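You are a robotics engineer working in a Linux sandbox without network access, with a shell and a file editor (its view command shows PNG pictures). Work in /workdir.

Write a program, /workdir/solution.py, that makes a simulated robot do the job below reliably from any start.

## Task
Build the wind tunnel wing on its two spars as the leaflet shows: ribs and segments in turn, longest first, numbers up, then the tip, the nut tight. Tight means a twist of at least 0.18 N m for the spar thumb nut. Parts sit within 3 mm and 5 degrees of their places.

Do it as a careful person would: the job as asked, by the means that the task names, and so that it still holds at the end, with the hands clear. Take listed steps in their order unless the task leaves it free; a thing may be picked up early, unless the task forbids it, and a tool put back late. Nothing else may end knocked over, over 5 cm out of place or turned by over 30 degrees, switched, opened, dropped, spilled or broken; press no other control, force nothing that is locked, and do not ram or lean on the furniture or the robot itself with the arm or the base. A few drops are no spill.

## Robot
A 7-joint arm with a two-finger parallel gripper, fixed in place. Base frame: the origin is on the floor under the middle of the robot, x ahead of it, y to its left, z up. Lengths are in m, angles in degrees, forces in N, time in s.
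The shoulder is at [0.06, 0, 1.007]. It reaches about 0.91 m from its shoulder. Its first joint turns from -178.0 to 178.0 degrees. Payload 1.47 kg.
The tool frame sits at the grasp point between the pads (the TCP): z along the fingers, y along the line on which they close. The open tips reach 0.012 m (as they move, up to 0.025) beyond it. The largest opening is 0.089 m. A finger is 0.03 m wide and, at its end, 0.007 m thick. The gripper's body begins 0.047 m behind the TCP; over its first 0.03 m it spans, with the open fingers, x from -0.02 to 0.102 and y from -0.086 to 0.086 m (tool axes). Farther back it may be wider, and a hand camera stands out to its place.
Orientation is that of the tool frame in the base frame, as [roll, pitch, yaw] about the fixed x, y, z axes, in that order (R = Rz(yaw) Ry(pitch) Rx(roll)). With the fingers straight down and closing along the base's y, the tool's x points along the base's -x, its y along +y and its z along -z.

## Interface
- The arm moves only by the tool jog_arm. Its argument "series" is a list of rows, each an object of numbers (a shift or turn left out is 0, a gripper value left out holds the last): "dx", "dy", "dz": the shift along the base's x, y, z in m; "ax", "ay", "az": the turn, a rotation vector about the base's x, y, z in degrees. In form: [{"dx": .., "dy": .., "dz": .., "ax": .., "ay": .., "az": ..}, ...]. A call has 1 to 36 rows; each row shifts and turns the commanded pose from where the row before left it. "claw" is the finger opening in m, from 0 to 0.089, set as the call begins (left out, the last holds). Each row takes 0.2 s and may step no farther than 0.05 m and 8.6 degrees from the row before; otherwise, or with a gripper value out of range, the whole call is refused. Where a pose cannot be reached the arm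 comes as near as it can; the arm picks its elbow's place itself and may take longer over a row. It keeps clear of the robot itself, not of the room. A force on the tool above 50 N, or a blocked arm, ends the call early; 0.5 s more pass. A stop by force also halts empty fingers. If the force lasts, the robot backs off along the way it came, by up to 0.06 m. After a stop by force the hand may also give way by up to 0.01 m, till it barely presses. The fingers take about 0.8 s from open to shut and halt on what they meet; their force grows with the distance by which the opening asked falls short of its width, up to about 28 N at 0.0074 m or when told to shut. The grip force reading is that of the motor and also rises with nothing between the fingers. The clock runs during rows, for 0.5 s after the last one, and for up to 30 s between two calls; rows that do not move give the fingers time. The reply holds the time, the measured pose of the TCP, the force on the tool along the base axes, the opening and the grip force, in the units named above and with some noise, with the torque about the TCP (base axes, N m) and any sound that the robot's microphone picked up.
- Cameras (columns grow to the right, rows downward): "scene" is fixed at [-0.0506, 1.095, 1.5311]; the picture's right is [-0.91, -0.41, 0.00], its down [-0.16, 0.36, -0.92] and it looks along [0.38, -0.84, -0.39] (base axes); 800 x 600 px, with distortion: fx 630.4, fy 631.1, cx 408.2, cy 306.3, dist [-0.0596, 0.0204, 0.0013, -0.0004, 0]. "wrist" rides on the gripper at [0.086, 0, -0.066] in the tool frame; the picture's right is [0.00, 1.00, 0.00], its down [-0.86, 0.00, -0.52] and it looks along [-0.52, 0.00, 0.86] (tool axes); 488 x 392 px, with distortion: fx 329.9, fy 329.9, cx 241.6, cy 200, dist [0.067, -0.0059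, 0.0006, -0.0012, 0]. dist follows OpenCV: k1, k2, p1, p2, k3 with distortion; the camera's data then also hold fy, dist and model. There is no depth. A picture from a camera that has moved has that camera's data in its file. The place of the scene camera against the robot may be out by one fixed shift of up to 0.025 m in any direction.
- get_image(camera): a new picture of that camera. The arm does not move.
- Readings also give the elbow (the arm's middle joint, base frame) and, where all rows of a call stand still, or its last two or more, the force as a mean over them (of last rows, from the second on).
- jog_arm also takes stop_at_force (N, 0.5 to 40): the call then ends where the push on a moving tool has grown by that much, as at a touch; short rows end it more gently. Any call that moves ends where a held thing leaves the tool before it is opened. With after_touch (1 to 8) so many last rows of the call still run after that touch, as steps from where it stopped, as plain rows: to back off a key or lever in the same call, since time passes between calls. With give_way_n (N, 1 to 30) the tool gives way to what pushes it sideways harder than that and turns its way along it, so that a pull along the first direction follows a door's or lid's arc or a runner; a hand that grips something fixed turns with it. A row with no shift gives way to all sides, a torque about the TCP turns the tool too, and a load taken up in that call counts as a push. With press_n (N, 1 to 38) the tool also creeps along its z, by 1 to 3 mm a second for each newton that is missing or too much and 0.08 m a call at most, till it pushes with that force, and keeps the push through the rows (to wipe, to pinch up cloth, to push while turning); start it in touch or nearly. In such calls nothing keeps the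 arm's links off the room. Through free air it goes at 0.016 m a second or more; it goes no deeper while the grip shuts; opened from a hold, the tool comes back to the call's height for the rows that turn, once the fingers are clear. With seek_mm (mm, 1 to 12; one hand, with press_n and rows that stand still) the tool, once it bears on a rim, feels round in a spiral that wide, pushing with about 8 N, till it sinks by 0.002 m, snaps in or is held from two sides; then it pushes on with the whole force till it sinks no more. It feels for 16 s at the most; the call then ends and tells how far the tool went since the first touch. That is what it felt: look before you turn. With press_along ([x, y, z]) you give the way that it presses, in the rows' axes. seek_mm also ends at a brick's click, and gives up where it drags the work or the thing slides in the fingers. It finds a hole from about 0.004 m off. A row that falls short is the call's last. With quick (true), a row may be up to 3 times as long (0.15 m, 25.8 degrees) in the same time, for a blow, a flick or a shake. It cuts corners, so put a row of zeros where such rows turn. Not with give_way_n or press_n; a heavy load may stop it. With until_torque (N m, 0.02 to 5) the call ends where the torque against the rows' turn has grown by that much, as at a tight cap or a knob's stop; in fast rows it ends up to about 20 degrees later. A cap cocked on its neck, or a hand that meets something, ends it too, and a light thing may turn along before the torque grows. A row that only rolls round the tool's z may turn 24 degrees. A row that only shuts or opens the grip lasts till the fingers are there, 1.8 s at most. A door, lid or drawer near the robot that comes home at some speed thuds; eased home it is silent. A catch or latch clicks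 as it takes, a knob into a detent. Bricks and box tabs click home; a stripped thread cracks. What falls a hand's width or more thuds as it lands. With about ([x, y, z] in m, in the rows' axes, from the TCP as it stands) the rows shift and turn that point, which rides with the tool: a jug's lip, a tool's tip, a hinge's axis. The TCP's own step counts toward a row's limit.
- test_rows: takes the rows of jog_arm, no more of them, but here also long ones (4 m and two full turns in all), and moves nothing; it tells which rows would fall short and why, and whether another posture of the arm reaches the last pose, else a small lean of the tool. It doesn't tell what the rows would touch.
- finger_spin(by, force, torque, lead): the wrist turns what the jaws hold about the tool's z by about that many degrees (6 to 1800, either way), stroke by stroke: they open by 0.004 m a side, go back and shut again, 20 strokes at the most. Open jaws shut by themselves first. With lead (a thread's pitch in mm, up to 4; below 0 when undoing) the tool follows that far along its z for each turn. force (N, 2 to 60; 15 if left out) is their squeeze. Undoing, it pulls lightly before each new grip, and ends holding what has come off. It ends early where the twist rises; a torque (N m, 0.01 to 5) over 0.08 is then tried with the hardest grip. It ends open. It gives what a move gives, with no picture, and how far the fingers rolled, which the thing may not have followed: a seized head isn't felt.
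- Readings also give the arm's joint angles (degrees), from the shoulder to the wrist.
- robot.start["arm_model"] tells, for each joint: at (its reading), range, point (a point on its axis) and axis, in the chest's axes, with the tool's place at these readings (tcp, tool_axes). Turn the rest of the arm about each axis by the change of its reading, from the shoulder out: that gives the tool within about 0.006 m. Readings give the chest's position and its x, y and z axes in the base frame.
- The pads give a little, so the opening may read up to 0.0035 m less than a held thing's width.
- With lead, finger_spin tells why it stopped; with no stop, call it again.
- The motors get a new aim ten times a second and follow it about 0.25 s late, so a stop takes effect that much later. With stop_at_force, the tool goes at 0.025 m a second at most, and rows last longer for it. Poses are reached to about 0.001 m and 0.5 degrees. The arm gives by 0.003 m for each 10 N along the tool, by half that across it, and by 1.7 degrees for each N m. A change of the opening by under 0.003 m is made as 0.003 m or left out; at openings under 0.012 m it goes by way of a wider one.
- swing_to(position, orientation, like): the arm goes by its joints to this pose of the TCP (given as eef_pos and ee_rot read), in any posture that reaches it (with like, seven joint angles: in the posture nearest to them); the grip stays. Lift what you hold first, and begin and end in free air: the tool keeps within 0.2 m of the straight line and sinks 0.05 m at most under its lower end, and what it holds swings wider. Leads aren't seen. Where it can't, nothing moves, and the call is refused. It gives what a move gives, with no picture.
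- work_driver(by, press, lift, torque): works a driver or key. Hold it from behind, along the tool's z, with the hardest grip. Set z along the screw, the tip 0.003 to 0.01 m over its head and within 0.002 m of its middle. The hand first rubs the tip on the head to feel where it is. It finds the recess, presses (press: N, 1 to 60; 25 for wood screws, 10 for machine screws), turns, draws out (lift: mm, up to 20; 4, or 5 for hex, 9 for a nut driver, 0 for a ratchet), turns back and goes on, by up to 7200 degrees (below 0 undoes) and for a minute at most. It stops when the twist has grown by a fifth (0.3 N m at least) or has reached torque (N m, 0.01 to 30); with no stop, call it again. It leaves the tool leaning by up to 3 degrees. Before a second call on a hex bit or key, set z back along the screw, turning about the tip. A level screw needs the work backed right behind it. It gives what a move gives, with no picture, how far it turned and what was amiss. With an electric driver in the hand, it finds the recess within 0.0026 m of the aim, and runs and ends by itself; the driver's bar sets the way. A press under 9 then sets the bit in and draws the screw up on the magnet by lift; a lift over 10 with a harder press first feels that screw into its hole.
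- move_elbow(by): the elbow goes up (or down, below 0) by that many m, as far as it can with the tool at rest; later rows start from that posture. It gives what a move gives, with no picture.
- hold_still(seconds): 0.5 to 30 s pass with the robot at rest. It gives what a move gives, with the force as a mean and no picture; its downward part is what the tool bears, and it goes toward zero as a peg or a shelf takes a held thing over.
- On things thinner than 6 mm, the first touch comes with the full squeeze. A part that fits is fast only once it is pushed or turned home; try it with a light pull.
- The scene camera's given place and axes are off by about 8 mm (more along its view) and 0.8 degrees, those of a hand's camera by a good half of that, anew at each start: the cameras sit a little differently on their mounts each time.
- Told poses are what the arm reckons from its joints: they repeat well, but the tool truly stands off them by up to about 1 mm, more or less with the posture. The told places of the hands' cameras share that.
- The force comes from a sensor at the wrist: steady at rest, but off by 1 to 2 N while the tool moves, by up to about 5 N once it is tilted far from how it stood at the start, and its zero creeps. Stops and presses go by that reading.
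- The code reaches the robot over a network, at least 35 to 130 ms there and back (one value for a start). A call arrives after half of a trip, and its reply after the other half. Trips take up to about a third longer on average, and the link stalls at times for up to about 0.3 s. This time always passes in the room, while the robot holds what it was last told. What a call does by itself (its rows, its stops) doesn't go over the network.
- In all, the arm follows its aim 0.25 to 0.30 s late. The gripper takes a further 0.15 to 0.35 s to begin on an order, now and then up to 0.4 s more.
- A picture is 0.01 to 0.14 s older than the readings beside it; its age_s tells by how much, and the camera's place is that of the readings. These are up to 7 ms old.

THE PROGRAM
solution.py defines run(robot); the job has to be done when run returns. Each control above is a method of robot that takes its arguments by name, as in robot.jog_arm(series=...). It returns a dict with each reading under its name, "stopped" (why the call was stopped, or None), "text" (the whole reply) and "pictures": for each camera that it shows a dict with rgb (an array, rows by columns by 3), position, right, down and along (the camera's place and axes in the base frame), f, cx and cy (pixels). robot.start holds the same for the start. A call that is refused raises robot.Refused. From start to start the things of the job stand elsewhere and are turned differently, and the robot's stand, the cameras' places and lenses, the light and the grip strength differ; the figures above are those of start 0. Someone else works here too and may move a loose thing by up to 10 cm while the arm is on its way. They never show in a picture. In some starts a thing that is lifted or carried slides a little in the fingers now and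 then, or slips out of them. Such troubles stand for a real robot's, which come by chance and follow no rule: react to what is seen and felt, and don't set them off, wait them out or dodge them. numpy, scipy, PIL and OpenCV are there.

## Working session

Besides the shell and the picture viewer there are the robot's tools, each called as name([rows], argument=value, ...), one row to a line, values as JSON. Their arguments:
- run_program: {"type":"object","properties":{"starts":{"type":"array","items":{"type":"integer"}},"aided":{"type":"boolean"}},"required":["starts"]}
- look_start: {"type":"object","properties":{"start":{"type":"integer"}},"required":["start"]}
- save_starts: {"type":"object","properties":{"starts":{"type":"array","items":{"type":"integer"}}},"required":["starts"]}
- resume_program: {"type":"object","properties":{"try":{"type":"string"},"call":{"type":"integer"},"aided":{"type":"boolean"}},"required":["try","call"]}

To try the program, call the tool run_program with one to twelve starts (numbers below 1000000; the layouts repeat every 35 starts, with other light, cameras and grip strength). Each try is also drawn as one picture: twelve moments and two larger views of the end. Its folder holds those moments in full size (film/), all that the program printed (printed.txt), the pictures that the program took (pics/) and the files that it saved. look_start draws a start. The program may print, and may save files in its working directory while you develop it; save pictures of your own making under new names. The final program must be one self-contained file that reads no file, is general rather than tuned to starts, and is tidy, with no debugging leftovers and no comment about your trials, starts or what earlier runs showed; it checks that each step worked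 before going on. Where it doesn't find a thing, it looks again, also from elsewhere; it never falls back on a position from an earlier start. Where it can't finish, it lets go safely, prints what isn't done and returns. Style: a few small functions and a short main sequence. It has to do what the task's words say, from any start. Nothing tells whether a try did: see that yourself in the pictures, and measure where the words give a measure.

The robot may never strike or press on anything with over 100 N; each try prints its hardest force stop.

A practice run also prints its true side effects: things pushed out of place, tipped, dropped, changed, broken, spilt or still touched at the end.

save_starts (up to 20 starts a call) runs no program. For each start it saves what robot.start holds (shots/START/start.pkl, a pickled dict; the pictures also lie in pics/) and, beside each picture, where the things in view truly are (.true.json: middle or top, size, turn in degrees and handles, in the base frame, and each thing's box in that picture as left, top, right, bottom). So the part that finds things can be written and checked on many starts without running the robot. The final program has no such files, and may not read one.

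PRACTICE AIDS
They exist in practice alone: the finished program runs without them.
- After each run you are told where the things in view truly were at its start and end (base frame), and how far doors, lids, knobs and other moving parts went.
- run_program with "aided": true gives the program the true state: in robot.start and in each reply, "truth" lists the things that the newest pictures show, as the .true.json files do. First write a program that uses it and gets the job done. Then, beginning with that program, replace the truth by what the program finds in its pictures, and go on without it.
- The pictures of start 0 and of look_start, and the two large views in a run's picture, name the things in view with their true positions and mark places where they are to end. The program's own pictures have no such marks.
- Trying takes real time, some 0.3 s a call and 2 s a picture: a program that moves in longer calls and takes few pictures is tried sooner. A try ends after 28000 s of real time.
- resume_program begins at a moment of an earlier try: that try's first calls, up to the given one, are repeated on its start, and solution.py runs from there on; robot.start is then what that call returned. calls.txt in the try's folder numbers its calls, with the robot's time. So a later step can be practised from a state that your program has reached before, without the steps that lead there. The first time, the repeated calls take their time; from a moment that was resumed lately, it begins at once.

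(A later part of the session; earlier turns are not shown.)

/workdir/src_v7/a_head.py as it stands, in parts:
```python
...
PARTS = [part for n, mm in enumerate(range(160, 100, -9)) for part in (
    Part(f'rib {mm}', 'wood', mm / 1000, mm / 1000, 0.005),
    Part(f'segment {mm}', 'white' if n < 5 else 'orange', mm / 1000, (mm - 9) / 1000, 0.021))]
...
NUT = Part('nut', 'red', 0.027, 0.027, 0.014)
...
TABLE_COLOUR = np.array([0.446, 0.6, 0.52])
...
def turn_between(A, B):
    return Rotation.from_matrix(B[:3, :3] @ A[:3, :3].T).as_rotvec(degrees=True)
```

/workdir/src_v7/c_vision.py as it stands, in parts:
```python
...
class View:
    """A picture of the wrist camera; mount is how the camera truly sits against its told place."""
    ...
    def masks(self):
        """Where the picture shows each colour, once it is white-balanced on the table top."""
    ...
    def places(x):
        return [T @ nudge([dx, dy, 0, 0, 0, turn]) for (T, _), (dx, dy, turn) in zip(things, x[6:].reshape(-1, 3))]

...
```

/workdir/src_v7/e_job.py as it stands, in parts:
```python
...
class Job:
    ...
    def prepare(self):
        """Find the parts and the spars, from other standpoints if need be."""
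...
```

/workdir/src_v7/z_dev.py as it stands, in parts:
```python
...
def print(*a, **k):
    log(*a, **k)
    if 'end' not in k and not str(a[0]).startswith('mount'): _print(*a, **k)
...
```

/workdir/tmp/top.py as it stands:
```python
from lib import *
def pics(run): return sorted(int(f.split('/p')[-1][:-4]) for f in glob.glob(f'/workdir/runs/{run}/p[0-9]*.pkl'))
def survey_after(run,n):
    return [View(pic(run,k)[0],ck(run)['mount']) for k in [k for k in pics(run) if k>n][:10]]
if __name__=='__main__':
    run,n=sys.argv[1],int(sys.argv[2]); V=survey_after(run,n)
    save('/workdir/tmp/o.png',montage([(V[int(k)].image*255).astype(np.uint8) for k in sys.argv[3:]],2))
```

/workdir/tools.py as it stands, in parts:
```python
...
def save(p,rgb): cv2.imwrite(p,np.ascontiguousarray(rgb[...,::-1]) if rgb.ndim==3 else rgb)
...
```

```bash
cd /workdir; cat src/b_arm.py src/d_plan.py; cat tmp/mkck.py tmp/lib.py
```

```text
# ---------------------------------------------------------------- the arm

def camera_pose(picture):
    return np.r_[np.transpose([picture[key] for key in ('right', 'down', 'along', 'position')]), [[0, 0, 0, 1]]]


def bearing(T):
    return heading(T[:3, 3] - SHOULDER_JOINT)


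def wrist_roll(T):
    """About where the last joint stands with the tool at T."""
    return (bearing(T) - heading(T[:, 0]) + 180) % 360 - 180


def reach_left(T):
    """How much farther the arm could stretch with the tool at T."""
    v = T[:3, 3] - SHOULDER_JOINT
    axial = v @ T[:3, 2]
    return 0.6487 - np.hypot(np.sqrt(v @ v - axial ** 2) - 0.076, 0.247 - axial)


def within_reach(T):
    inwards = -0.004 * unit((T[:3, 3] - SHOULDER_JOINT)[:2])
    while reach_left(T) < REACH_MARGIN:
        T = shifted(T, *inwards)
    return T


def way_up(T):
    """Poses from T up to the travel height, as straight as the reach allows."""
    heights = np.linspace(T[2, 3] + LIFT, TRAVEL_HEIGHT, 5) if T[2, 3] + LIFT < TRAVEL_HEIGHT else [TRAVEL_HEIGHT]
    return [within_reach(lifted_to(T, z)) for z in heights]


class Arm:
    def __init__(self, robot):
        self.robot = robot
        self.reply = robot.start
        self.goal = self.pose
        self.owed = np.zeros(6)    # what the rounding of the rows has left over
        self.cameras = []          # the camera's told place in the tool frame, from each picture

    @property
    def pose(self):
        T = pose(self.reply['eef_pos'])
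        T[:3, :3] = Rotation.from_euler('xyz', self.reply['ee_rot'], degrees=True).as_matrix()
        return T

    def forward(self, angles):
        model = self.robot.start['arm_model']
        T = pose(model['tcp'])
        T[:3, :3] = np.transpose(model['tool_axes'])
        for axis, point, angle in list(zip(model['axis'], model['point'], angles - model['at']))[::-1]:
            T = shifted(nudge([0, 0, 0, *np.multiply(axis, angle)]) @ shifted(T, *np.negative(point)), *point)
        return shifted(T, *self.robot.start['chest position'])

    def posture(self, T):
        """Joint angles for T with the elbow up and every joint clear of its limits."""
        def misses(angles):
            reached = self.forward(angles)
            return np.r_[1000 * (reached - T)[:3, 3], 5 * turn_between(T, reached), 0.01 * angles[2]]

        low, high = np.transpose(self.robot.start['arm_model']['range'])
        guess = [bearing(T), 30, 0, 80, 0, 70, np.clip(wrist_roll(T), -160, 160)]
        return least_squares(misses, guess, bounds=(low + 4, high - 4)).x

    def swing(self, T):
        """Take the empty hand to T, by the joints if possible; both ends have to be high over the table."""
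        try:
            self.reply = self.robot.swing_to(
                position=T[:3, 3].tolist(), like=self.posture(T).tolist(),
                orientation=Rotation.from_matrix(T[:3, :3]).as_euler('xyz', degrees=True).tolist())
        except self.robot.Refused:
            return self.move(*self.crossing(self.goal, T))
        return self.arrived(T)

    def jog(self, steps, **options):
        wanted = self.owed + np.cumsum(steps, 0)
        rounded = np.c_[wanted[:, :3].round(4), wanted[:, 3:].round(2)]
        self.owed = (wanted - rounded)[-1]
        rows = [dict(zip(('dx', 'dy', 'dz', 'ax', 'ay', 'az'), row))
                for row in np.diff(rounded, axis=0, prepend=0).tolist()]
        try:
            self.reply = self.robot.jog_arm(series=rows, **options)
        except self.robot.Refused as refusal:
            raise Failed(f'a move was refused ({refusal})') from refusal

    def arrived(self, T):
        """Whether the move to T was completed. Keeps track of the commanded pose either way."""
        stopped = self.reply['stopped'] or ''
        there = not stopped and not any('out of reach' in key for key in self.reply)
        if "on the row's line" in stopped:
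            shift = (T - self.goal)[:3, 3]
            done = (self.pose - self.goal)[:3, 3] @ shift / max(shift @ shift, 1e-8)
            self.goal = turned(shifted(self.goal, *done * shift), np.clip(done, 0, 1) * turn_between(self.goal, T))
        else:
            self.goal = T if there else self.pose
        return there

    def move(self, *path, step=0.025, **options):
        """Go straight from pose to pose. False if the arm stopped on the way or fell short."""
        steps = []
        for A, B in zip((self.goal, *path), path):
            shift, turn = (B - A)[:3, 3], turn_between(A, B)
            n = int(max(norm(shift) / step, norm(turn) / 8)) + 1
            steps += [np.r_[shift, turn] / n] * n
        for first in range(0, len(steps), 36):
            self.jog(steps[first:first + 36], **options)
            if not self.arrived(path[-1]):
                return False
        return True

    def crossing(self, start, end):
        """Poses from start to end that keep the load level and turn the way that the last joint can go."""
        roll = wrist_roll(start)
        if abs(roll) > 150:
            roll = np.copysign(180, self.reply['joint angles'][6]) + roll % 360 - 180
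        turn = bearing(end) - bearing(start) - wrist_roll(end) + roll
        rest = turn_between(turned(start, [0, 0, turn]), end)
        shift = (end - start)[:3, 3]
        n = int(max(abs(turn) / 7.5, norm(shift) / 0.02)) + 1
        return [within_reach(turned(turned(shifted(start, *s * shift), [0, 0, s * turn]), s * rest))
                for s in np.arange(1, n + 1) / n]

    def claw(self, opening):
        self.jog([np.zeros(6)] * 3, claw=opening)
        self.rest()

    def rest(self):
        """Let the arm settle. Returns the force on the tool and the twist about the vertical."""
        self.reply = self.robot.hold_still(seconds=0.5)
        return np.array(self.reply['contact_force']), self.reply['wrist_torque'][2]

    def picture(self):
        self.rest()
        picture = self.robot.get_image(camera='wrist')['pictures']['wrist']
        self.cameras.append(inv(self.pose) @ camera_pose(picture))
        return picture


# ---------------------------------------------------------------- grips

def seat_of(part):
    """The height of the part's foot in the finished wing."""
    return SEAT + sum(below.height for below in PARTS[:(PARTS + [NUT]).index(part)])


def pinch(centre, gap, lowest, yaw, tilt, lean):
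    """The tool's pose for taking something by its centre, with the finger tips down at the height lowest."""
    G = hand_pose((0, 0, 0), yaw, tilt, lean)
    length = np.sqrt(0.055 ** 2 - (gap / 2 - 0.009) ** 2) - 0.030
    tips = apply(G, list(product((-0.015, 0.015), (-gap / 2 - 0.007, gap / 2 + 0.007), [length])))
    z = lowest - tips[:, 2].min()
    return shifted(G, centre[0] - tips[:, 0].mean(), centre[1] + (z - centre[2]) * G[1, 2] / G[2, 2], z)


def grip(part, T, yaw, tilt, lean, aft=0):
    """The tool's pose in the frame of a part that lies at T, with the finger tips as low as they can go."""
    x, lowest = (0 if part is NUT else 0.006 + aft / 1000), min(0.0015, part.height / 8)
    if part.colour == 'wood' and abs(T[2, 3] - RAILS) < 0.001 and not aft:    # the tips dip in between the rails
        x, lowest = middle(part)[0] - 0.008, -0.008
    return pinch((x, 0, part.height / 2), width(part), lowest, yaw, tilt, lean)


def grips(part, T):
    """All grips that will lift the part, the most upright and central first."""
    tilt, lean = (12, 6) if part.colour == 'wood' else (30, 21)
    slants = product((0, 180), range(-tilt, tilt + 1, 6), range(-lean, lean + 1, 3), (0, 21, -21, 36))
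    return (grip(part, T, *s) for s in sorted(slants, key=lambda s: np.abs(s) @ [1 / 40, 1, 3, 0.6]))


def nut_frame(spars, G, z, angle):
    """The held nut on the front spar, turned so that the hand's camera points angle off the outward line."""
    return pose((*spars[:2, 3], z), bearing(spars) + angle - heading(G[:, 0]))


def stroke(spars, G, n):
    """The tool's poses through stroke n on the nut, following the thread down."""
    turns = np.arange(0, 2 * STROKE + 1, 2.5)
    heights = np.maximum(THREAD - THREAD_PITCH * (2 * STROKE * n + turns) / 360, seat_of(NUT))
    return [nut_frame(spars, G, z, STROKE - turn) @ G for z, turn in zip(heights, turns)]


def nut_grips(T, spars):
    """Grips on the nut at T that are tilted enough for the arm to reach through a whole stroke on the spar."""
    slanted = [grip(NUT, T, 180, -tilt, 0) for tilt in range(0, 37, 3)]
    return [pose(yaw=bearing(T) - heading(T[:, 0]) + yaw) @ G
            for G, yaw in product(slanted, (0, 45, -45, 90, -90, 135, -135))
            if all(reach_left(nut_frame(spars, G, HOVER if angle > 0 else SPAR_TOP, angle) @ G) > REACH_MARGIN
                   for angle in (STROKE, -STROKE))]


def hand_boxes(opening):
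    """Boxes in the tool frame that hold the hand, each as its lowest and highest corner."""
    side = opening / 2
    return np.array([[[x0, -y, z0], [x1, y, z1]] for x0, x1, y, z0, z1 in (
        (-0.017, 0.017, side + 0.009, 0.000, 0.025),            # finger tips
        (-0.019, 0.019, side + 0.020, -0.020, 0.000),           # fingers
        (-0.018, 0.018, side + 0.038, -0.045, -0.020),          # links
        (-0.015, 0.015, 0.061 + 0.64 * side, -0.080, -0.035),   # knuckles
        (-0.028, 0.028, 0.057, -0.100, -0.045),                 # body
        (-0.060, 0.042, 0.054, -0.190, -0.076),                 # upper body
        (0.000, 0.106, 0.022, -0.135, -0.054),                  # camera
        (-0.060, 0.060, 0.060, -0.320, -0.190))])               # wrist


def lowest_point(T, boxes):
    return T[2, 3] + (boxes * T[2, :3]).min(1).sum(1).min()


def is_clear(T, boxes, obstacles):
    """Whether boxes that ride on T stay off the table and the obstacle points."""
    local = apply(inv(T), obstacles)[:, None]
    return lowest_point(T, boxes) > TABLE - 0.006 and not np.all((local > boxes[:, 0]) & (local < boxes[:, 1]), 2).any()


def forearm_is_clear(T, obstacles):
    wrist, forearm = T @ pose((0, 0, -0.247)), np.array([[[-0.3, -0.11, -0.1], [-0.02, 0.11, 0.1]]])
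    return is_clear(pose(wrist[:3, 3], bearing(wrist)), forearm, obstacles)


def has_room(path, boxes, obstacles):
    return all(reach_left(T) > REACH_MARGIN and is_clear(T, boxes, obstacles) and forearm_is_clear(T, obstacles)
               for T in path)


def can_carry(path, part, G, obstacles):
    load = np.percentile(body(part, np.eye(4)), [0, 100], axis=0) + [[-0.025], [0.025]]
    return (has_room(path, hand_boxes(width(part)), obstacles)
            and all(is_clear(T @ inv(G), load[None], obstacles) for T in path))


def righting_turns(part, T, axis):
    """Rotations that take a part at T far enough to fall on its foot; a nut on its head first goes onto its rim."""
    if T[2, 2] < -0.5:
        return [sign * (90 if part is NUT else 120) * axis for sign in (1, -1)]
    return [2 / 3 * tilt_onto(T[:3, 2], [0, 0, 1])]


def handholds(part, T):
    """Grip, gap and turn for each way to move a badly lying part, first those with little slant and a short drop."""
    along = heading(T[:, 0]) if part is not NUT else heading(T[:, 2]) if abs(T[2, 2]) < 0.7 else bearing(T) + 90
    options = []
    for yaw, x in [(0, 0), (90, 0)] if part is NUT else product([0], np.linspace(-0.4, 0.4, 9) * part.chord):
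        level = pose(apply(T, middle(part)), along + yaw) @ pose((x, 0, 0))
        points = apply(inv(level), body(part, T))
        low, high = np.percentile(points[abs(points[:, 0]) < 0.015], [0, 100], axis=0)
        gap, depth = high[1] - low[1], min(0.87 * (high - low)[2], 0.021)
        boxes, turns = hand_boxes(gap + 0.010), righting_turns(part, T, level[:3, 1])
        for back, tilt, lean, turn in product((0, 180), range(-60, 41, 10), range(-18, 19, 9), turns):
            tool = level @ pinch((0, *(low + high)[1:] / 2), gap, high[2] - depth, back, tilt, lean)
            release, G = turned(tool, turn), inv(T) @ tool
            drop = max(body(part, release @ inv(G))[:, 2].min() - lowest_point(release, boxes), 0)
            if (gap + 0.017) * abs(tool[2, 1]) < depth - 0.003 and is_clear(tool, boxes[4:], body(part, T)):
                options.append((tool[2, 2] + release[2, 2] + abs(lean) / 300 + 20 * drop + 3 * abs(x), G, gap, turn))
    return [option[1:] for option in sorted(options, key=lambda option: option[0])]
import sys,glob,json,pickle,numpy as np,types
from PIL import Image
sys.path.insert(0,'/workdir/tmp'); import final_v6 as S
run,n=sys.argv[1],int(sys.argv[2])
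files=sorted(glob.glob(f'/workdir/runs/{run}/pics/*wrist*.png'))[1:]
def load(f):
    d=json.load(open(f[:-4]+'.json')); d['rgb']=np.array(Image.open(f).convert('RGB')); return d
it=map(load,files)
job=S.Job(types.SimpleNamespace(start=dict(eef_pos=[0,0,0],ee_rot=[0,0,0])))
job.swing=lambda T:None; job.arm.move=lambda *a:True; job.arm.picture=lambda:next(it)
job.prepare(); print(job.spars[:3,3], job.places[S.NUT][:3,3])
d={k:v for k,v in job.__dict__.items() if k not in('arm','swing')}; d['todo']=['nut']; d['places']={'nut':job.places[S.NUT]}
pickle.dump(d,open(f'/workdir/tmp/state_{run}.pkl','wb'))
import sys,time,os; sys.path.insert(0,'/workdir');sys.path.insert(0,'/workdir/tmp')
from tools import *
exec(''.join(l for n in ('a_head','b_arm','c_vision','d_plan') for l in open(f'/workdir/src/{n}.py') if '#DBG' not in l or os.environ.get('DBG')))
BY={p.name:p for p in PARTS+[NUT]}
def pic(run,n): return pickle.load(open(f'/workdir/runs/{run}/p{n}.pkl','rb'))
def ck(run,n=None):
    if n is None: n=min(int(f.split('ck')[-1][:-4]) for f in glob.glob(f'/workdir/runs/{run}/ck*.pkl'))
    return pickle.load(open(f'/workdir/runs/{run}/ck{n}.pkl','rb'))[0]
def toolpose(r):
    T=pose(r['eef_pos']); T[:3,:3]=Rotation.from_euler('xyz',r['ee_rot'],degrees=True).as_matrix(); return T
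def events(run,key):
    n=None;out=[]
    for l in open(f'/workdir/runs/{run}/log.txt'):
        if l.endswith('picture\n'): n=int(l.split()[0])
        if l.startswith(key+' '):
            w=l.split(); out.append((n,BY[w[1] if w[1] in BY else w[1]+' '+w[2]]))
    return out
def draw(view,T,edges,s=1,col=(255,0,255),im=None):
    if im is None: im=cv2.resize((view.image*255).astype(np.uint8),None,fx=s,fy=s,interpolation=cv2.INTER_CUBIC)
    for p in view.project(T,edges[:,:3]):
        x,y=np.int32(np.round((p+0.5)*s-0.5))
        if 0<=x<im.shape[1] and 0<=y<im.shape[0]: im[y,x]=col
    return im
```

View /workdir/runs/050_start318/film.png

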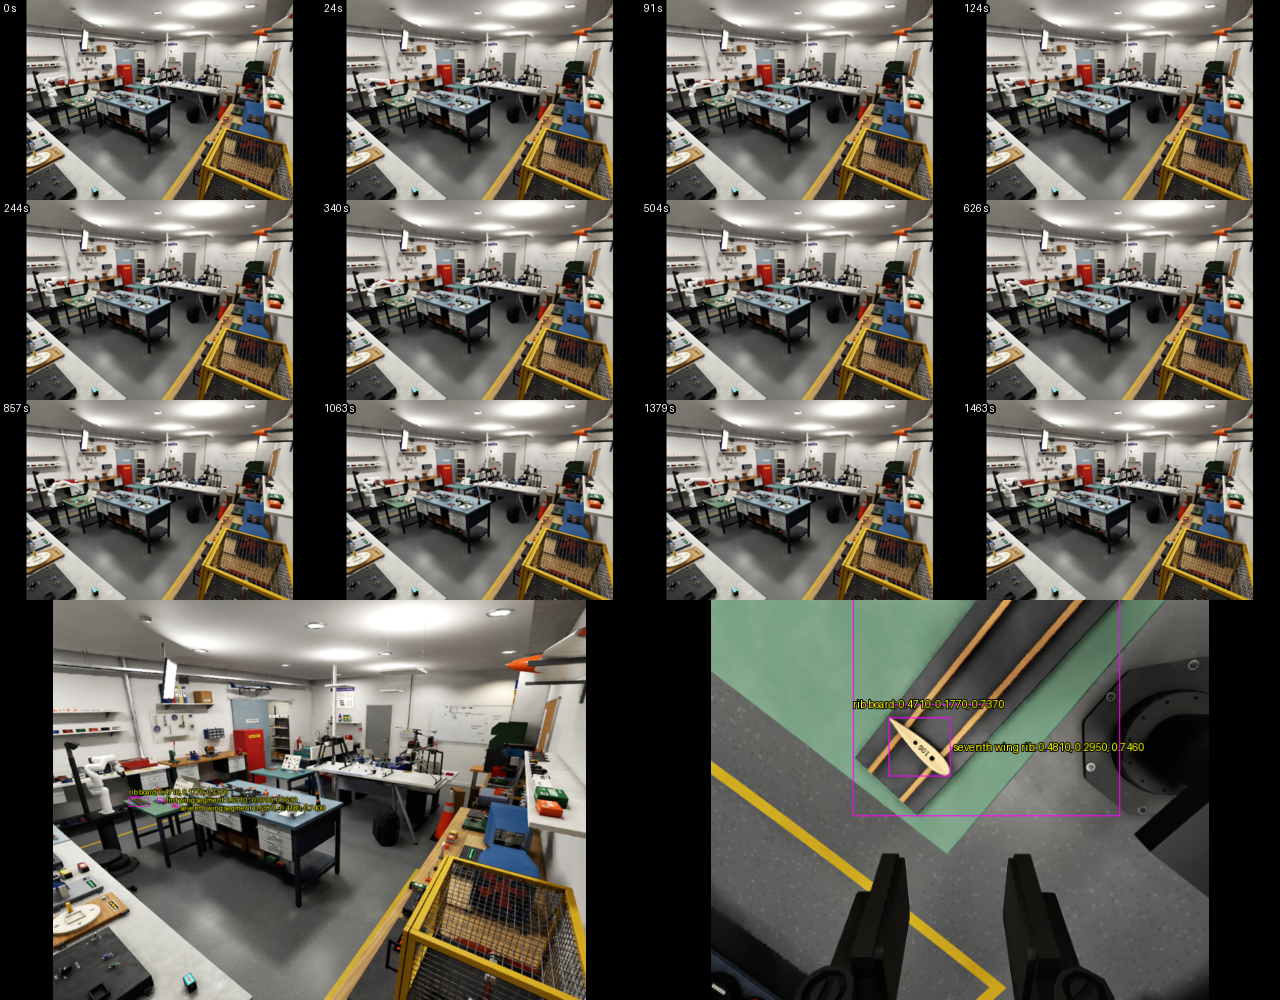

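```bash
cd /workdir; cat > tmp/replay.py <<'EOF'
import sys,glob,json,pickle,numpy as np,types,cv2
from PIL import Image
src=''.join(open(f'/workdir/src/{n}.py').read() for n in ('a_head','b_arm','c_vision','d_plan','e_job'))
import re,os
if not os.environ.get('DBG'): src=''.join(l for l in src.splitlines(True) if '#DBG' not in l)
exec(src)
def log(*a): print(*a)
def checkpoint(j): pass
BY={p.name:p for p in PARTS+[NUT]}
def files_of(run): return sorted(glob.glob(f'/workdir/runs/{run}/pics/*wrist*.png'),key=lambda f:int(f.split('/')[-1].split('_')[0]))[1:]
def load(f):
    d=json.load(open(f[:-4]+'.json')); d['rgb']=np.array(Image.open(f).convert('RGB')); return d
def job_of(files):
    it=map(load,files)
    job=Job(types.SimpleNamespace(start=dict(eef_pos=[0,0,0],ee_rot=[0,0,0])))
    job.swing=lambda T:None; job.arm.move=lambda *a:True; job.arm.picture=lambda:next(it)
    return job
EOF
cat > tmp/d318.py <<'EOF'
exec(open('/workdir/tmp/replay.py').read())
F=files_of('050_start318'); print(len(F))
job=job_of(F); job.prepare()
print({p.name:T[:3,3].round(3) for p,T in job.places.items()})
views=[View(load(f),job.mount) for f in F[:10]]
rows=[]
for v in views:
    im=(v.image*255).astype(np.uint8); m=im.copy(); m[v.masks['wood']]=(255,0,255)
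    rows.append(np.hstack([im,m]))
Image.fromarray(np.vstack([np.hstack([rows[0],rows[1]]),np.hstack([rows[2],rows[8]]),np.hstack([rows[9],rows[7]])])).save('/workdir/tmp/o.png')
EOF
DBG=1 python tmp/d318.py
```

```text
184
rib 133 0.97 [0]; rib 151 0.95 [0]; rib 124 0.95 [0]; rib 142 0.96 [0]; rib 106 0.78 [0]; mount [-0.16  0.75  1.05  0.29  0.01 -0.25] 0.88
rib 133 0.97 [0]; rib 151 0.95 [0]; rib 124 0.95 [0]; rib 142 0.96 [0]; rib 106 0.78 [0]; mount [ 0.02  0.04 -0.01  0.01 -0.   -0.  ] 0.88
segment 160 0.87 [0]; segment 115 0.85 [0]; segment 151 0.83 [0]; segment 142 0.83 [0]; segment 133 0.83 [0]; segment 124 0.82 [0]; tip 0.79 [0]; rib 133 0.91 [0]; nut 0.76 [0]; rib 124 0.93 [0]; rib 151 0.84 [0]; rib 142 0.92 [0]; segment 106 0.71 [0]; mount [ 0.56 -1.09 -0.82 -0.06  0.01 -0.07] 0.74
spars [ 0.65133771 -0.03425635  0.938     ] -90.02127355363818 0.7422104260201092
{'segment 160': array([ 0.387, -0.241,  0.73 ]), 'segment 115': array([ 0.47 , -0.353,  0.73 ]), 'segment 151': array([ 0.438, -0.422,  0.73 ]), 'segment 142': array([ 0.524, -0.28 ,  0.73 ]), 'segment 133': array([ 0.563, -0.482,  0.73 ]), 'segment 124': array([ 0.533, -0.139,  0.73 ]), 'tip': array([ 0.619, -0.211,  0.73 ]), 'rib 133': array([0.442, 0.18 , 0.744]), 'nut': array([ 0.498, -0.074,  0.73 ]), 'rib 124': array([0.429, 0.004, 0.744]), 'rib 151': array([0.454, 0.357, 0.744]), 'rib 142': array([0.43 , 0.063, 0.744]), 'segment 106': array([ 0.658, -0.395,  0.73 ])}
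```

View /workdir/tmp/o.png

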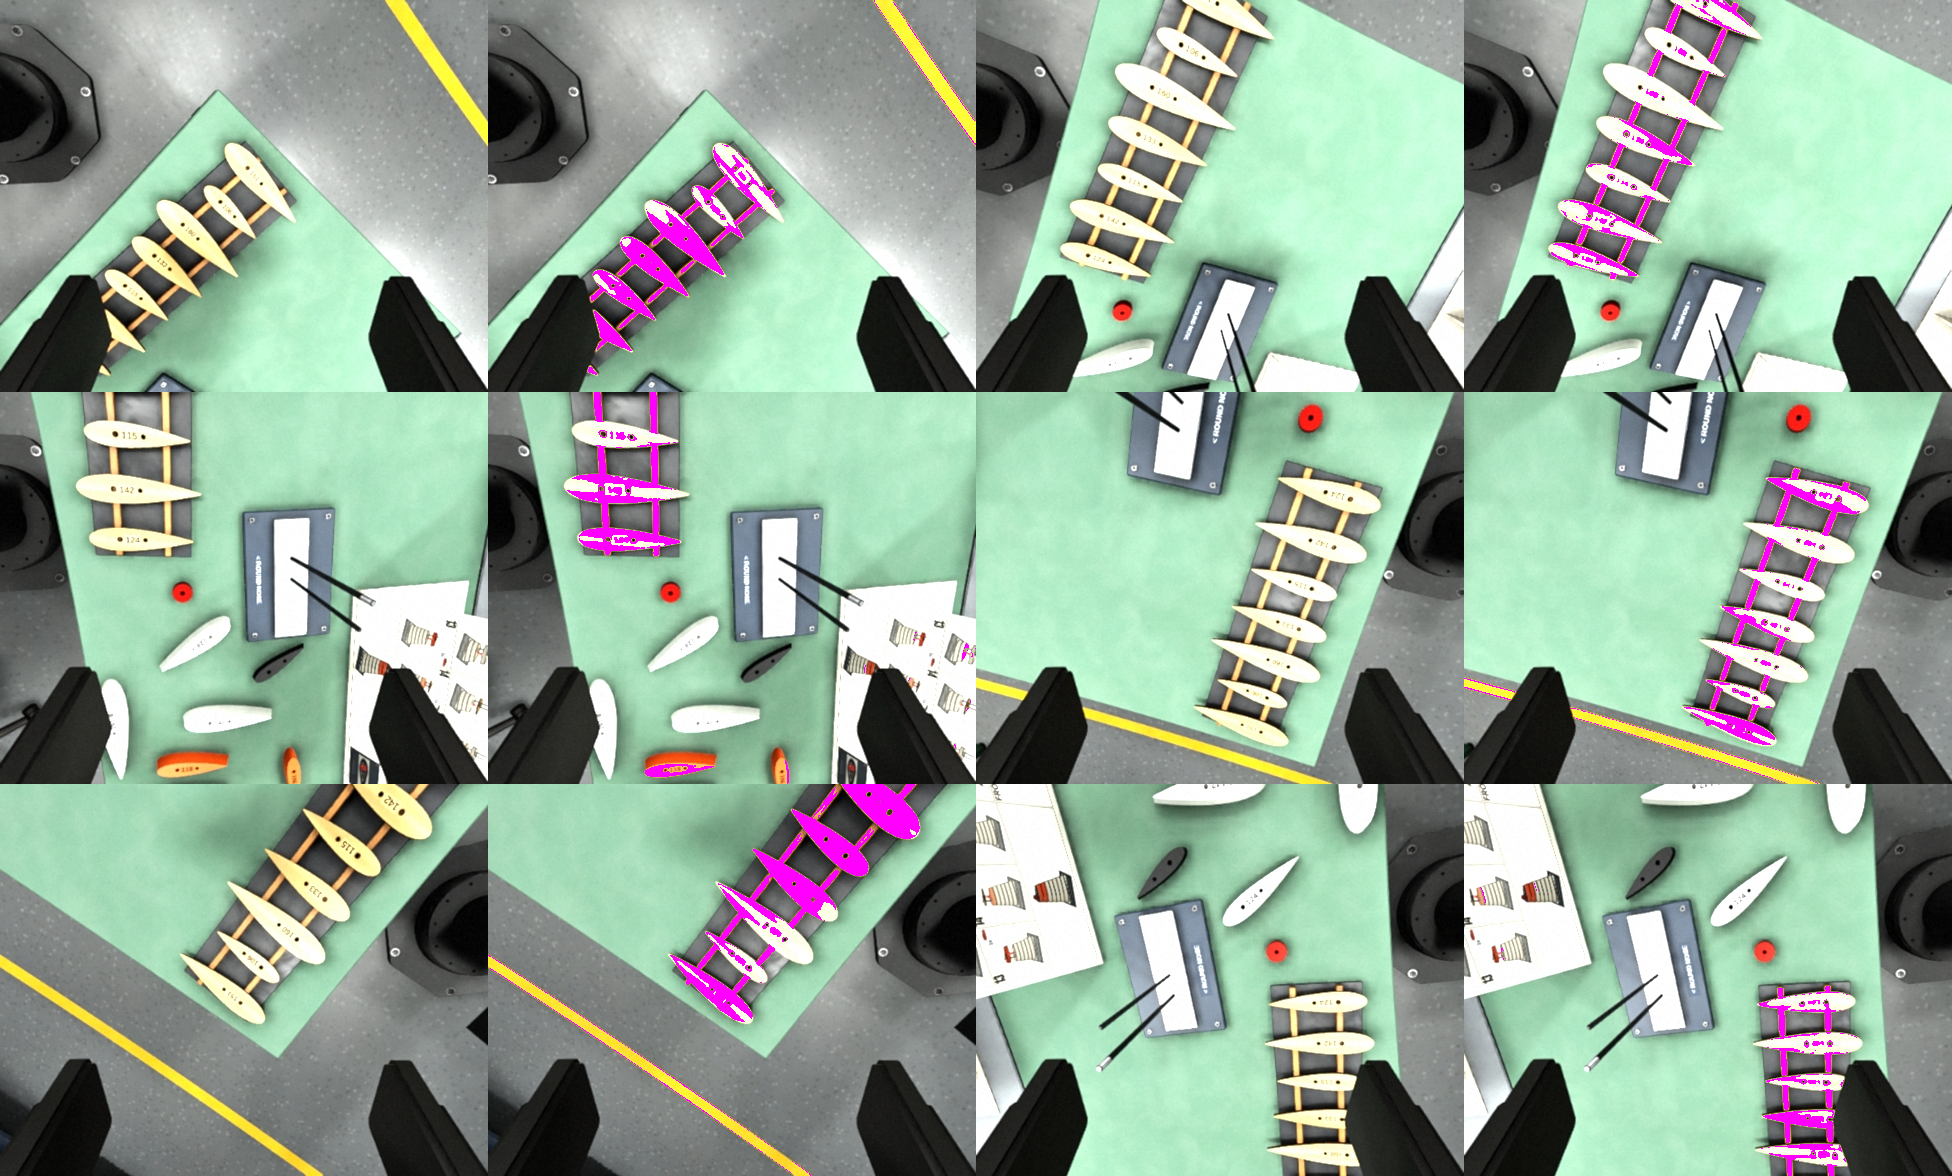

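```bash
cd /workdir; nproc; ls runs | wc -l; ls runs | tr '\n' ' '; echo; ls shots | wc -l; cat tmp/evalfind.py; cat tools.py | head -40
```

```text
2
132
002_start1 004_start0 005_start0 006_start2 007_start2 008_start2 009_start2 010_start2 011_start2 012_start0 012_start16 012_start2 012_start24 012_start26 012_start31 013_start2 014_start2 015_start2 016_start2 017_start2 018_start2 019_start2 020_start2 021_start2 022_start2 023_start0 023_start16 023_start29 023_start31 024_start105 024_start134 024_start136 025_start0 026_start29 027_start141 027_start154 027_start162 027_start164 027_start169 027_start170 028_start29 029_start210 029_start211 029_start213 029_start214 029_start215 029_start218 029_start224 029_start226 029_start241 029_start243 030_start215 031_start215 032_start215 033_start215 034_start215 035_start251 035_start252 035_start254 035_start255 035_start256 035_start257 035_start258 035_start260 036_start252 037_start252 038_start262 038_start263 038_start264 038_start265 038_start266 038_start268 038_start270 038_start272 038_start273 038_start277 038_start279 039_start265 040_start265 041_start265 042_start280 042_start281 042_start282 042_start283 042_start284 042_start285 042_start286 042_start287 042_start288 042_start289 042_start290 042_start291 043_start284 044_start284 045_start292 045_start293 045_start294 045_start295 045_start296 045_start297 045_start298 045_start299 045_start300 045_start301 045_start302 045_start303 046_start304 046_start305 046_start306 046_start307 046_start308 046_start309 046_start310 046_start311 046_start312 046_start313 046_start314 047_start310 048_start310 049_start285 050_start315 050_start316 050_start317 050_start318 050_start319 050_start320 050_start321 050_start322 050_start323 050_start324 050_start325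 050_start326 
35
import os; os.environ['OMP_NUM_THREADS']=os.environ['OPENBLAS_NUM_THREADS']='1'
from top import *
import multiprocessing as mp
cv2.setNumThreads(1)
NAMES={}
for i,o in enumerate('first second third fourth fifth sixth seventh'.split()):
    NAMES[f'{o} wing rib']=PARTS[2*i]; NAMES[f'{o} wing segment']=PARTS[2*i+1]
NAMES['wing tip']=PARTS[-1]; NAMES['spar thumb nut']=NUT
RUNS=[r.split('/')[-1] for r in sorted(glob.glob('/workdir/runs/0[2-9]*_start*')) if glob.glob(r+'/ck*.pkl') and len(glob.glob(r+'/p[0-9]*.pkl'))>=16 and pics(r.split('/')[-1])[0]<5]
def area_of(V,spars):
    _,area=find_leaflet(V); table=table_corners(V)
    return area & (norm((GRID-spars[:3,3])[...,:2],axis=2)>0.025) & np.all((GRID[...,:2]>table[0]-0.06)&(GRID[...,:2]<table[1]+0.06),2)
def smount(run):
    c=ck(run)
    if 'close_mount' in c: return c['mount']
    import re
    L=[l for l in open(f'/workdir/runs/{run}/log.txt') if 'mount [' in l][:2]; M=np.eye(4)
    for l in L: M=M@nudge([float(x) for x in re.search(r'mount \[(.*?)\]',l).group(1).split()])
    return M
def one(run):
    c=ck(run); M=smount(run); V=[View(pic(run,k)[0],M) for k in pics(run)[:10]]
    area=area_of(V,c['spars'])
    t=time.time(); P=find_parts(PARTS+[NUT],V,area); t=time.time()-t
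    tr=truth(int(run.split('start')[1])%35); out=[]
    for n,p in NAMES.items():
        if p not in P: out.append(p.name+' MISSING'); continue
        if n not in tr: continue
        d=norm(apply(P[p],middle(p))-tr[n]['centre'])*1000; a=0 if p is NUT else (heading(P[p][:,0])-tr[n]['yaw']+180)%360-180
        tilt=np.degrees(np.arccos(min(1,P[p][2,2])))
        if d>5 or abs(a)>4 or tilt>1: out.append(f'{p.name} d{d:.0f} a{a:.0f} t{tilt:.0f}')
    S=find_spars(V); out.append("" if S is not None and norm((S-c["spars"])[:2,3])<0.004 else "SPARS")
    return run,round(t),out
if __name__=='__main__':
    with mp.Pool(2) as pool:
        for r in pool.imap(one,[r for r in RUNS if len(sys.argv)<2 or any(a in r for a in sys.argv[1:])]): print(*r,flush=True)
import pickle, json, numpy as np, cv2
def load(i): return pickle.load(open(f'/workdir/shots/{i}/start.pkl','rb'))
def truth(i):
    d={}
    for c in ('scene','wrist'):
        for t in json.load(open(f'/workdir/shots/{i}/pics/000_{c}.true.json'))['things']:
            d[t['name']]=t
    return d
def save(p,rgb): cv2.imwrite(p,np.ascontiguousarray(rgb[...,::-1]) if rgb.ndim==3 else rgb)
def montage(ims,cols):
    h=max(i.shape[0] for i in ims); w=max(i.shape[1] for i in ims)
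    rows=(len(ims)+cols-1)//cols
    out=np.zeros((rows*h,cols*w,3),np.uint8)
    for k,i in enumerate(ims):
        if i.ndim==2: i=np.dstack([i]*3)
        out[k//cols*h:k//cols*h+i.shape[0],k%cols*w:k%cols*w+i.shape[1]]=i
    return out
def cam_of(run,n):
    p=json.load(open(f'/workdir/runs/{run}/pics/{n}.json'))
    p={k:(np.array(v) if isinstance(v,list) else v) for k,v in p.items()}
    p['rgb']=cv2.imread(f'/workdir/runs/{run}/pics/{n}.png')[...,::-1].copy()
    return p
def KD(p): return np.array([[p['f'],0,p['cx']],[0,p['fy'],p['cy']],[0,0,1.]]),np.array(p['dist'],float)
def RC(p): return np.array([p['right'],p['down'],p['along']]).T
def ray(p,uv):
    K,D=KD(p); n=cv2.undistortPoints(np.array(uv,float).reshape(-1,1,2),K,D).reshape(-1,2)
    d=np.c_[n,np.ones(len(n))]@RC(p).T
    return d/np.linalg.norm(d,axis=1)[:,None]
def onz(p,uv,z):
    d=ray(p,uv); return p['position']+d*((z-p['position'][2])/d[:,2])[:,None]
def proj(p,X):
    K,D=KD(p); Xc=(np.array(X,float).reshape(-1,3)-p['position'])@RC(p)
    return cv2.projectPoints(Xc,np.zeros(3),np.zeros(3),K,D)[0].reshape(-1,2)
def tri(ps,uvs):
    A=np.zeros((3,3));b=np.zeros(3)
    for p,uv in zip(ps,uvs):
        d=ray(p,uv)[0];M=np.eye(3)-np.outer(d,d);A+=M;b+=M@p['position']
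    X=np.linalg.solve(A,b)
    return X,[np.round(proj(p,X)[0]-uv,1) for p,uv in zip(ps,uvs)]
def ortho(p,c,z,yaw,w,h,res):
```

```bash
cd /workdir; cat > tmp/d318b.py <<'EOF'
exec(open('/workdir/tmp/replay.py').read())
F=files_of('050_start318')
for i,(x,y) in [(1,(150,97)),(1,(215,62)),(2,(100,95)),(2,(230,320)),(8,(285,275)),(9,(290,150))]:
    v=View(load(F[i])); image=cv2.GaussianBlur(v.image,(0,0),0.8); g=v.masks['green']
    med=np.median(image[g],0); gain=TABLE_COLOUR/med; gain/=gain.min()
    print(i,(med*255).round(),gain.round(3),(image[y,x]*255).round(),(np.minimum(image[y,x]*gain,1)*255).round())
EOF
python tmp/d318b.py; cat runs/050_start320/printed.txt runs/050_start324/printed.txt
```

```text
1 [186. 248. 208.] [1.    1.01  1.043] [108. 125. 114.] [108. 127. 119.]
1 [186. 248. 208.] [1.    1.01  1.043] [168. 164. 146.] [168. 166. 152.]
2 [166. 221. 185.] [1.    1.008 1.045] [254. 254. 242.] [254. 255. 253.]
2 [166. 221. 185.] [1.    1.008 1.045] [254. 255. 249.] [254. 255. 255.]
8 [177. 236. 198.] [1.    1.012 1.045] [236. 236. 223.] [236. 239. 233.]
9 [163. 218. 182.] [1.    1.006 1.04 ] [241. 237. 197.] [241. 239. 205.]
Looking again: the spars are not to be seen.
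nut: it is no longer where it was
segment 115: the grip did not hold
segment 115: it does not lie so that it can be put on
segment 115: it does not lie so that it can be put on
segment 115: the grip did not hold
segment 115: it was lost or held up on the way
```

```bash
cd /workdir; cat > tmp/d320.py <<'EOF'
exec(open('/workdir/tmp/replay.py').read())
F=files_of('050_start320'); print(len(F))
job=job_of(F); job.prepare()
print(job.mount[:3,3]*1000, turn_between(np.eye(4),job.mount))
print({p.name:T[:3,3].round(3) for p,T in job.places.items()})
ims=[load(f)['rgb'] for f in F[:10]]+[load(f)['rgb'] for f in F[11:13]]
Image.fromarray(np.vstack([np.hstack(ims[i:i+4]) for i in (0,4,8)])).save('/workdir/tmp/o.png')
EOF
DBG=1 python tmp/d320.py
```

```text
102
rib 115 0.97 [0]; rib 124 0.95 [0]; rib 142 0.8 [0]; mount [-0.51 -0.48 -0.75 -0.19  0.19  0.86] 0.48
rib 151 0.95 [0]; rib 115 0.96 [0]; rib 106 0.94 [0]; rib 124 0.95 [0]; mount [ 5.54 -3.8  -0.03 -0.54 -0.83 -0.2 ] 0.48
Looking again: the spars are not to be seen.
rib 160 0.92 [0]; rib 142 0.96 [0]; rib 151 0.88 [0]; rib 106 0.92 [0]; rib 124 0.95 [0]; rib 133 0.93 [0]; mount [-9.21  5.32 -3.26  0.25  0.55 -0.04] 0.58
rib 160 0.97 [0]; rib 151 0.95 [0]; rib 106 0.96 [0]; rib 142 0.96 [0]; rib 115 0.96 [0]; rib 133 0.95 [0]; rib 124 0.96 [0]; mount [ 3.02  6.17  5.72  0.02  0.44 -0.78] 0.94
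rib 151 0.95 [0]; rib 160 0.94 [0]; rib 142 0.95 [0]; segment 151 0.93 [0]; rib 133 0.94 [0]; segment 133 0.94 [0]; rib 124 0.94 [0]; rib 115 0.95 [0]; rib 106 0.95 [0]; segment 160 0.92 [0]; segment 142 0.92 [0]; segment 115 0.89 [0]; segment 124 0.86 [0]; nut 0.83 [0]; segment 106 0.79 [0]; tip 0.73 [0]; mount [-0.62 -0.39 -0.3  -0.    0.04 -0.02] 0.86
spars [0.70083458 0.06467402 0.938     ] -89.96966271439284 0.8636835710029099
[-1.18776843  7.22144907  1.45421984] [-0.46197849  0.34035808 -0.16184244]
{'rib 151': array([0.509, 0.446, 0.744]), 'rib 160': array([0.509, 0.328, 0.744]), 'rib 142': array([0.516, 0.151, 0.744]), 'segment 151': array([ 0.562, -0.328,  0.73 ]), 'rib 133': array([0.516, 0.269, 0.744]), 'segment 133': array([ 0.46 , -0.392,  0.73 ]), 'rib 124': array([0.522, 0.092, 0.744]), 'rib 115': array([0.521, 0.21 , 0.744]), 'rib 106': array([0.52 , 0.387, 0.744]), 'segment 160': array([ 0.494, -0.086,  0.73 ]), 'segment 142': array([ 0.664, -0.237,  0.73 ]), 'segment 115': array([ 0.495, -0.242,  0.73 ]), 'segment 124': array([ 0.461, -0.021,  0.73 ]), 'nut': array([ 0.73 , -0.093,  0.73 ]), 'segment 106': array([ 0.503, -0.149,  0.73 ]), 'tip': array([0.52 , 0.038, 0.73 ])}
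```

View /workdir/tmp/o.png

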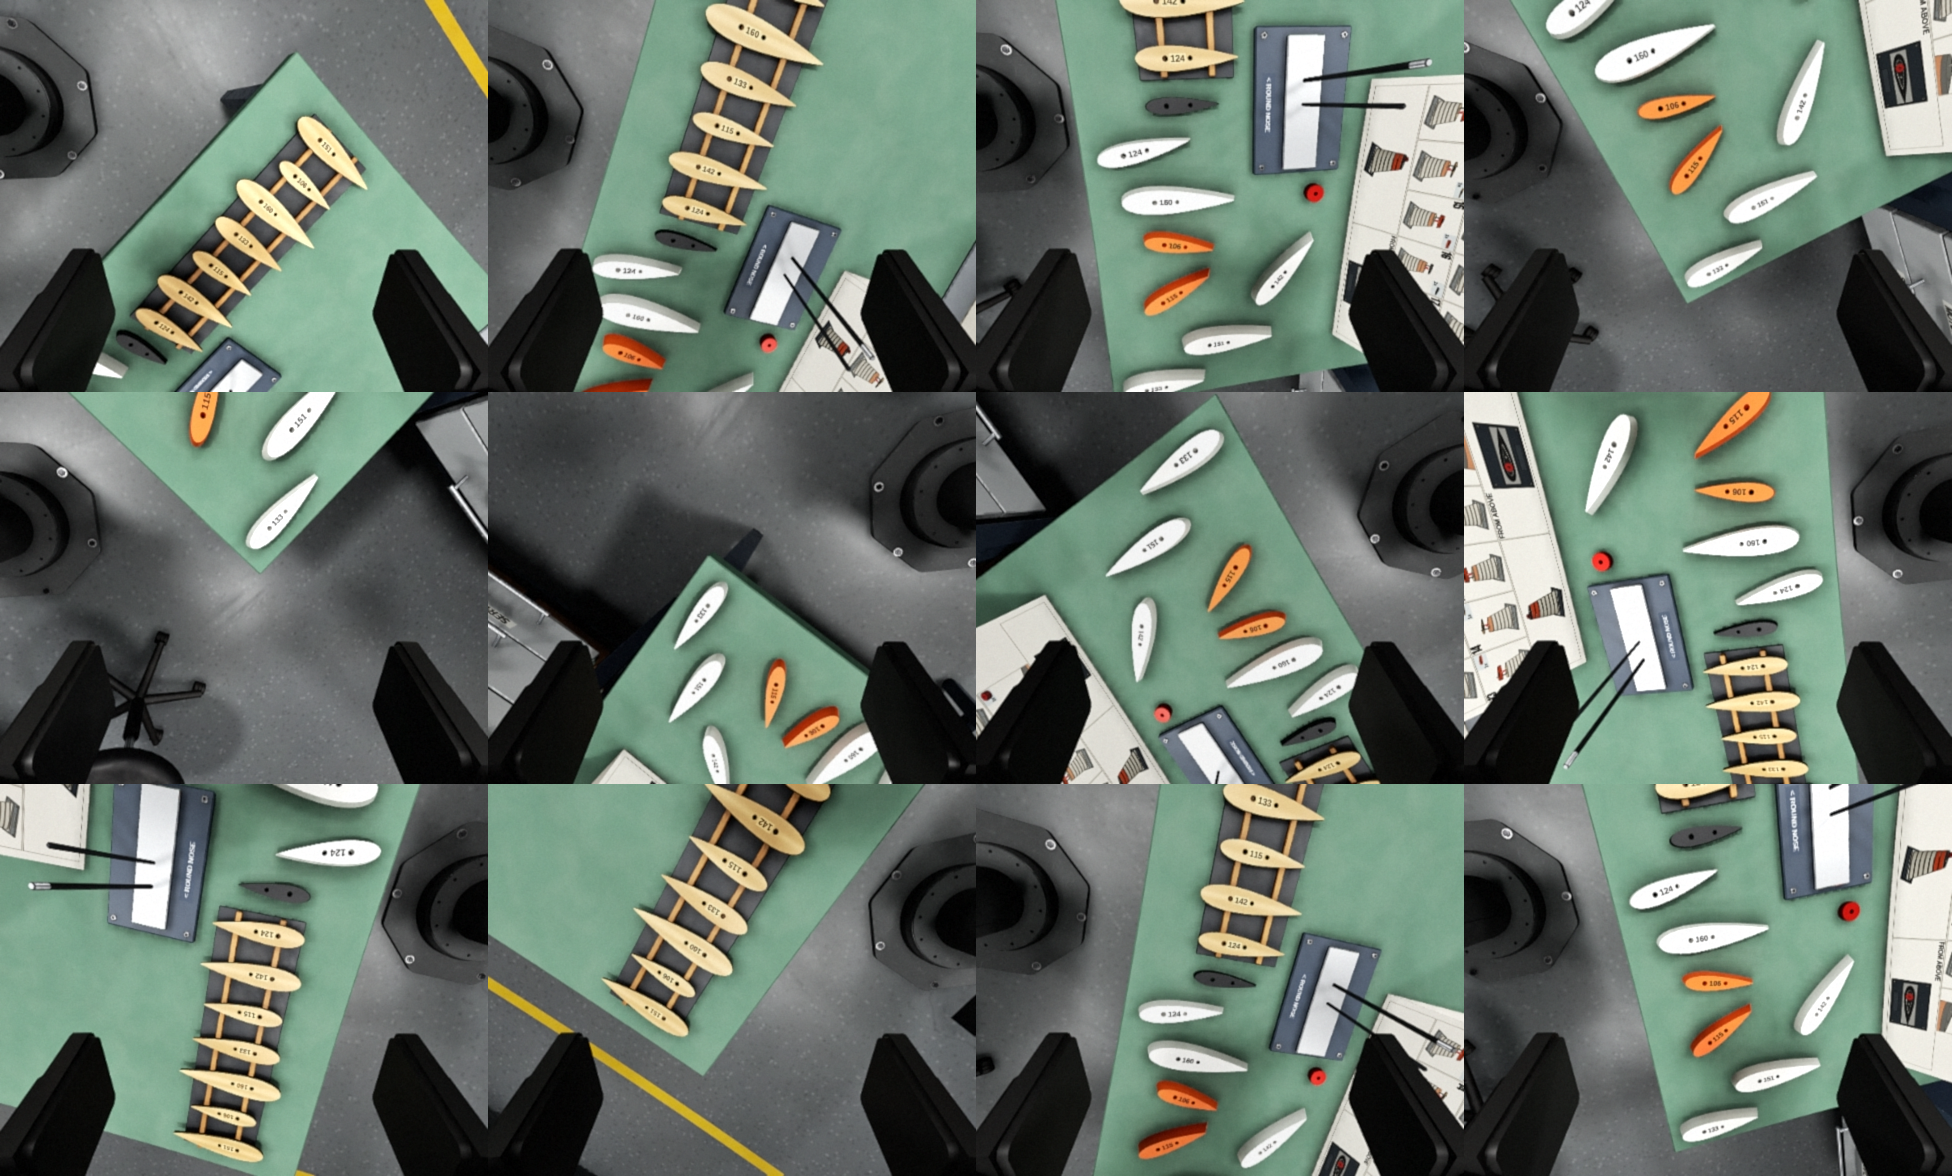

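```bash
cd /workdir; cat > tmp/d324.py <<'EOF'
exec(open('/workdir/tmp/replay.py').read())
F=files_of('050_start324'); print(len(F))
keep=[]
for f in F[16:]:
    d=load(f); n=int(f.split('/')[-1].split('_')[0])
    if d['position'][2]<1.13: keep.append((n,d))
print([(n,round(d['position'][2],2)) for n,d in keep])
keep=keep[44:44+30]
ims=[]
for n,d in keep:
    im=cv2.resize(d['rgb'],None,fx=0.66,fy=0.66,interpolation=cv2.INTER_AREA); cv2.putText(im,str(n),(5,20),0,0.7,(255,255,0),2); ims.append(im)
ims+= [ims[0]*0]*(-len(ims)%6)
Image.fromarray(np.vstack([np.hstack(ims[i:i+6]) for i in range(0,len(ims),6)])).save('/workdir/tmp/o.png')
EOF
python tmp/d324.py; head -3 runs/050_start324/calls.txt
```

```text
212
[(67, 0.91), (71, 0.86), (80, 1.06), (95, 1.06), (101, 0.9), (105, 0.85), (113, 1.07), (132, 1.07), (138, 0.91), (141, 0.86), (149, 1.06), (164, 1.06), (169, 0.9), (173, 0.85), (181, 1.07), (198, 1.07), (204, 0.91), (207, 0.86), (215, 1.06), (229, 1.06), (234, 0.9), (237, 0.85), (245, 1.07), (259, 1.07), (264, 0.91), (268, 0.86), (275, 1.06), (289, 1.06), (295, 0.9), (298, 0.85), (306, 1.07), (320, 1.07), (326, 0.91), (329, 0.86), (336, 1.06), (353, 1.06), (358, 0.9), (362, 0.85), (369, 1.07), (386, 1.07), (391, 0.91), (394, 0.86), (402, 1.06), (416, 1.06), (422, 0.9), (425, 0.85), (471, 0.91), (474, 0.84), (524, 0.91), (527, 0.86), (578, 0.91), (581, 0.86), (633, 0.91), (636, 0.86), (685, 0.91), (688, 0.86), (738, 0.91), (741, 0.86), (792, 0.91), (795, 0.86), (844, 0.91), (848, 0.86), (897, 0.91), (900, 0.86), (944, 0.91), (947, 0.86), (994, 0.9), (997, 0.85), (1004, 1.06), (1020, 1.06), (1025, 0.91), (1028, 0.86), (1035, 1.06), (1049, 1.06), (1054, 0.91), (1057, 0.87), (1064, 1.08), (1080, 1.08), (1085, 0.9), (1088, 0.85), (1095, 1.07), (1108, 1.07), (1113, 0.93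), (1116, 0.86), (1123, 1.1), (1410, 1.06)]
1 5.5 s swing_to
2 6.5 s hold_still
3 6.6 s get_image
```

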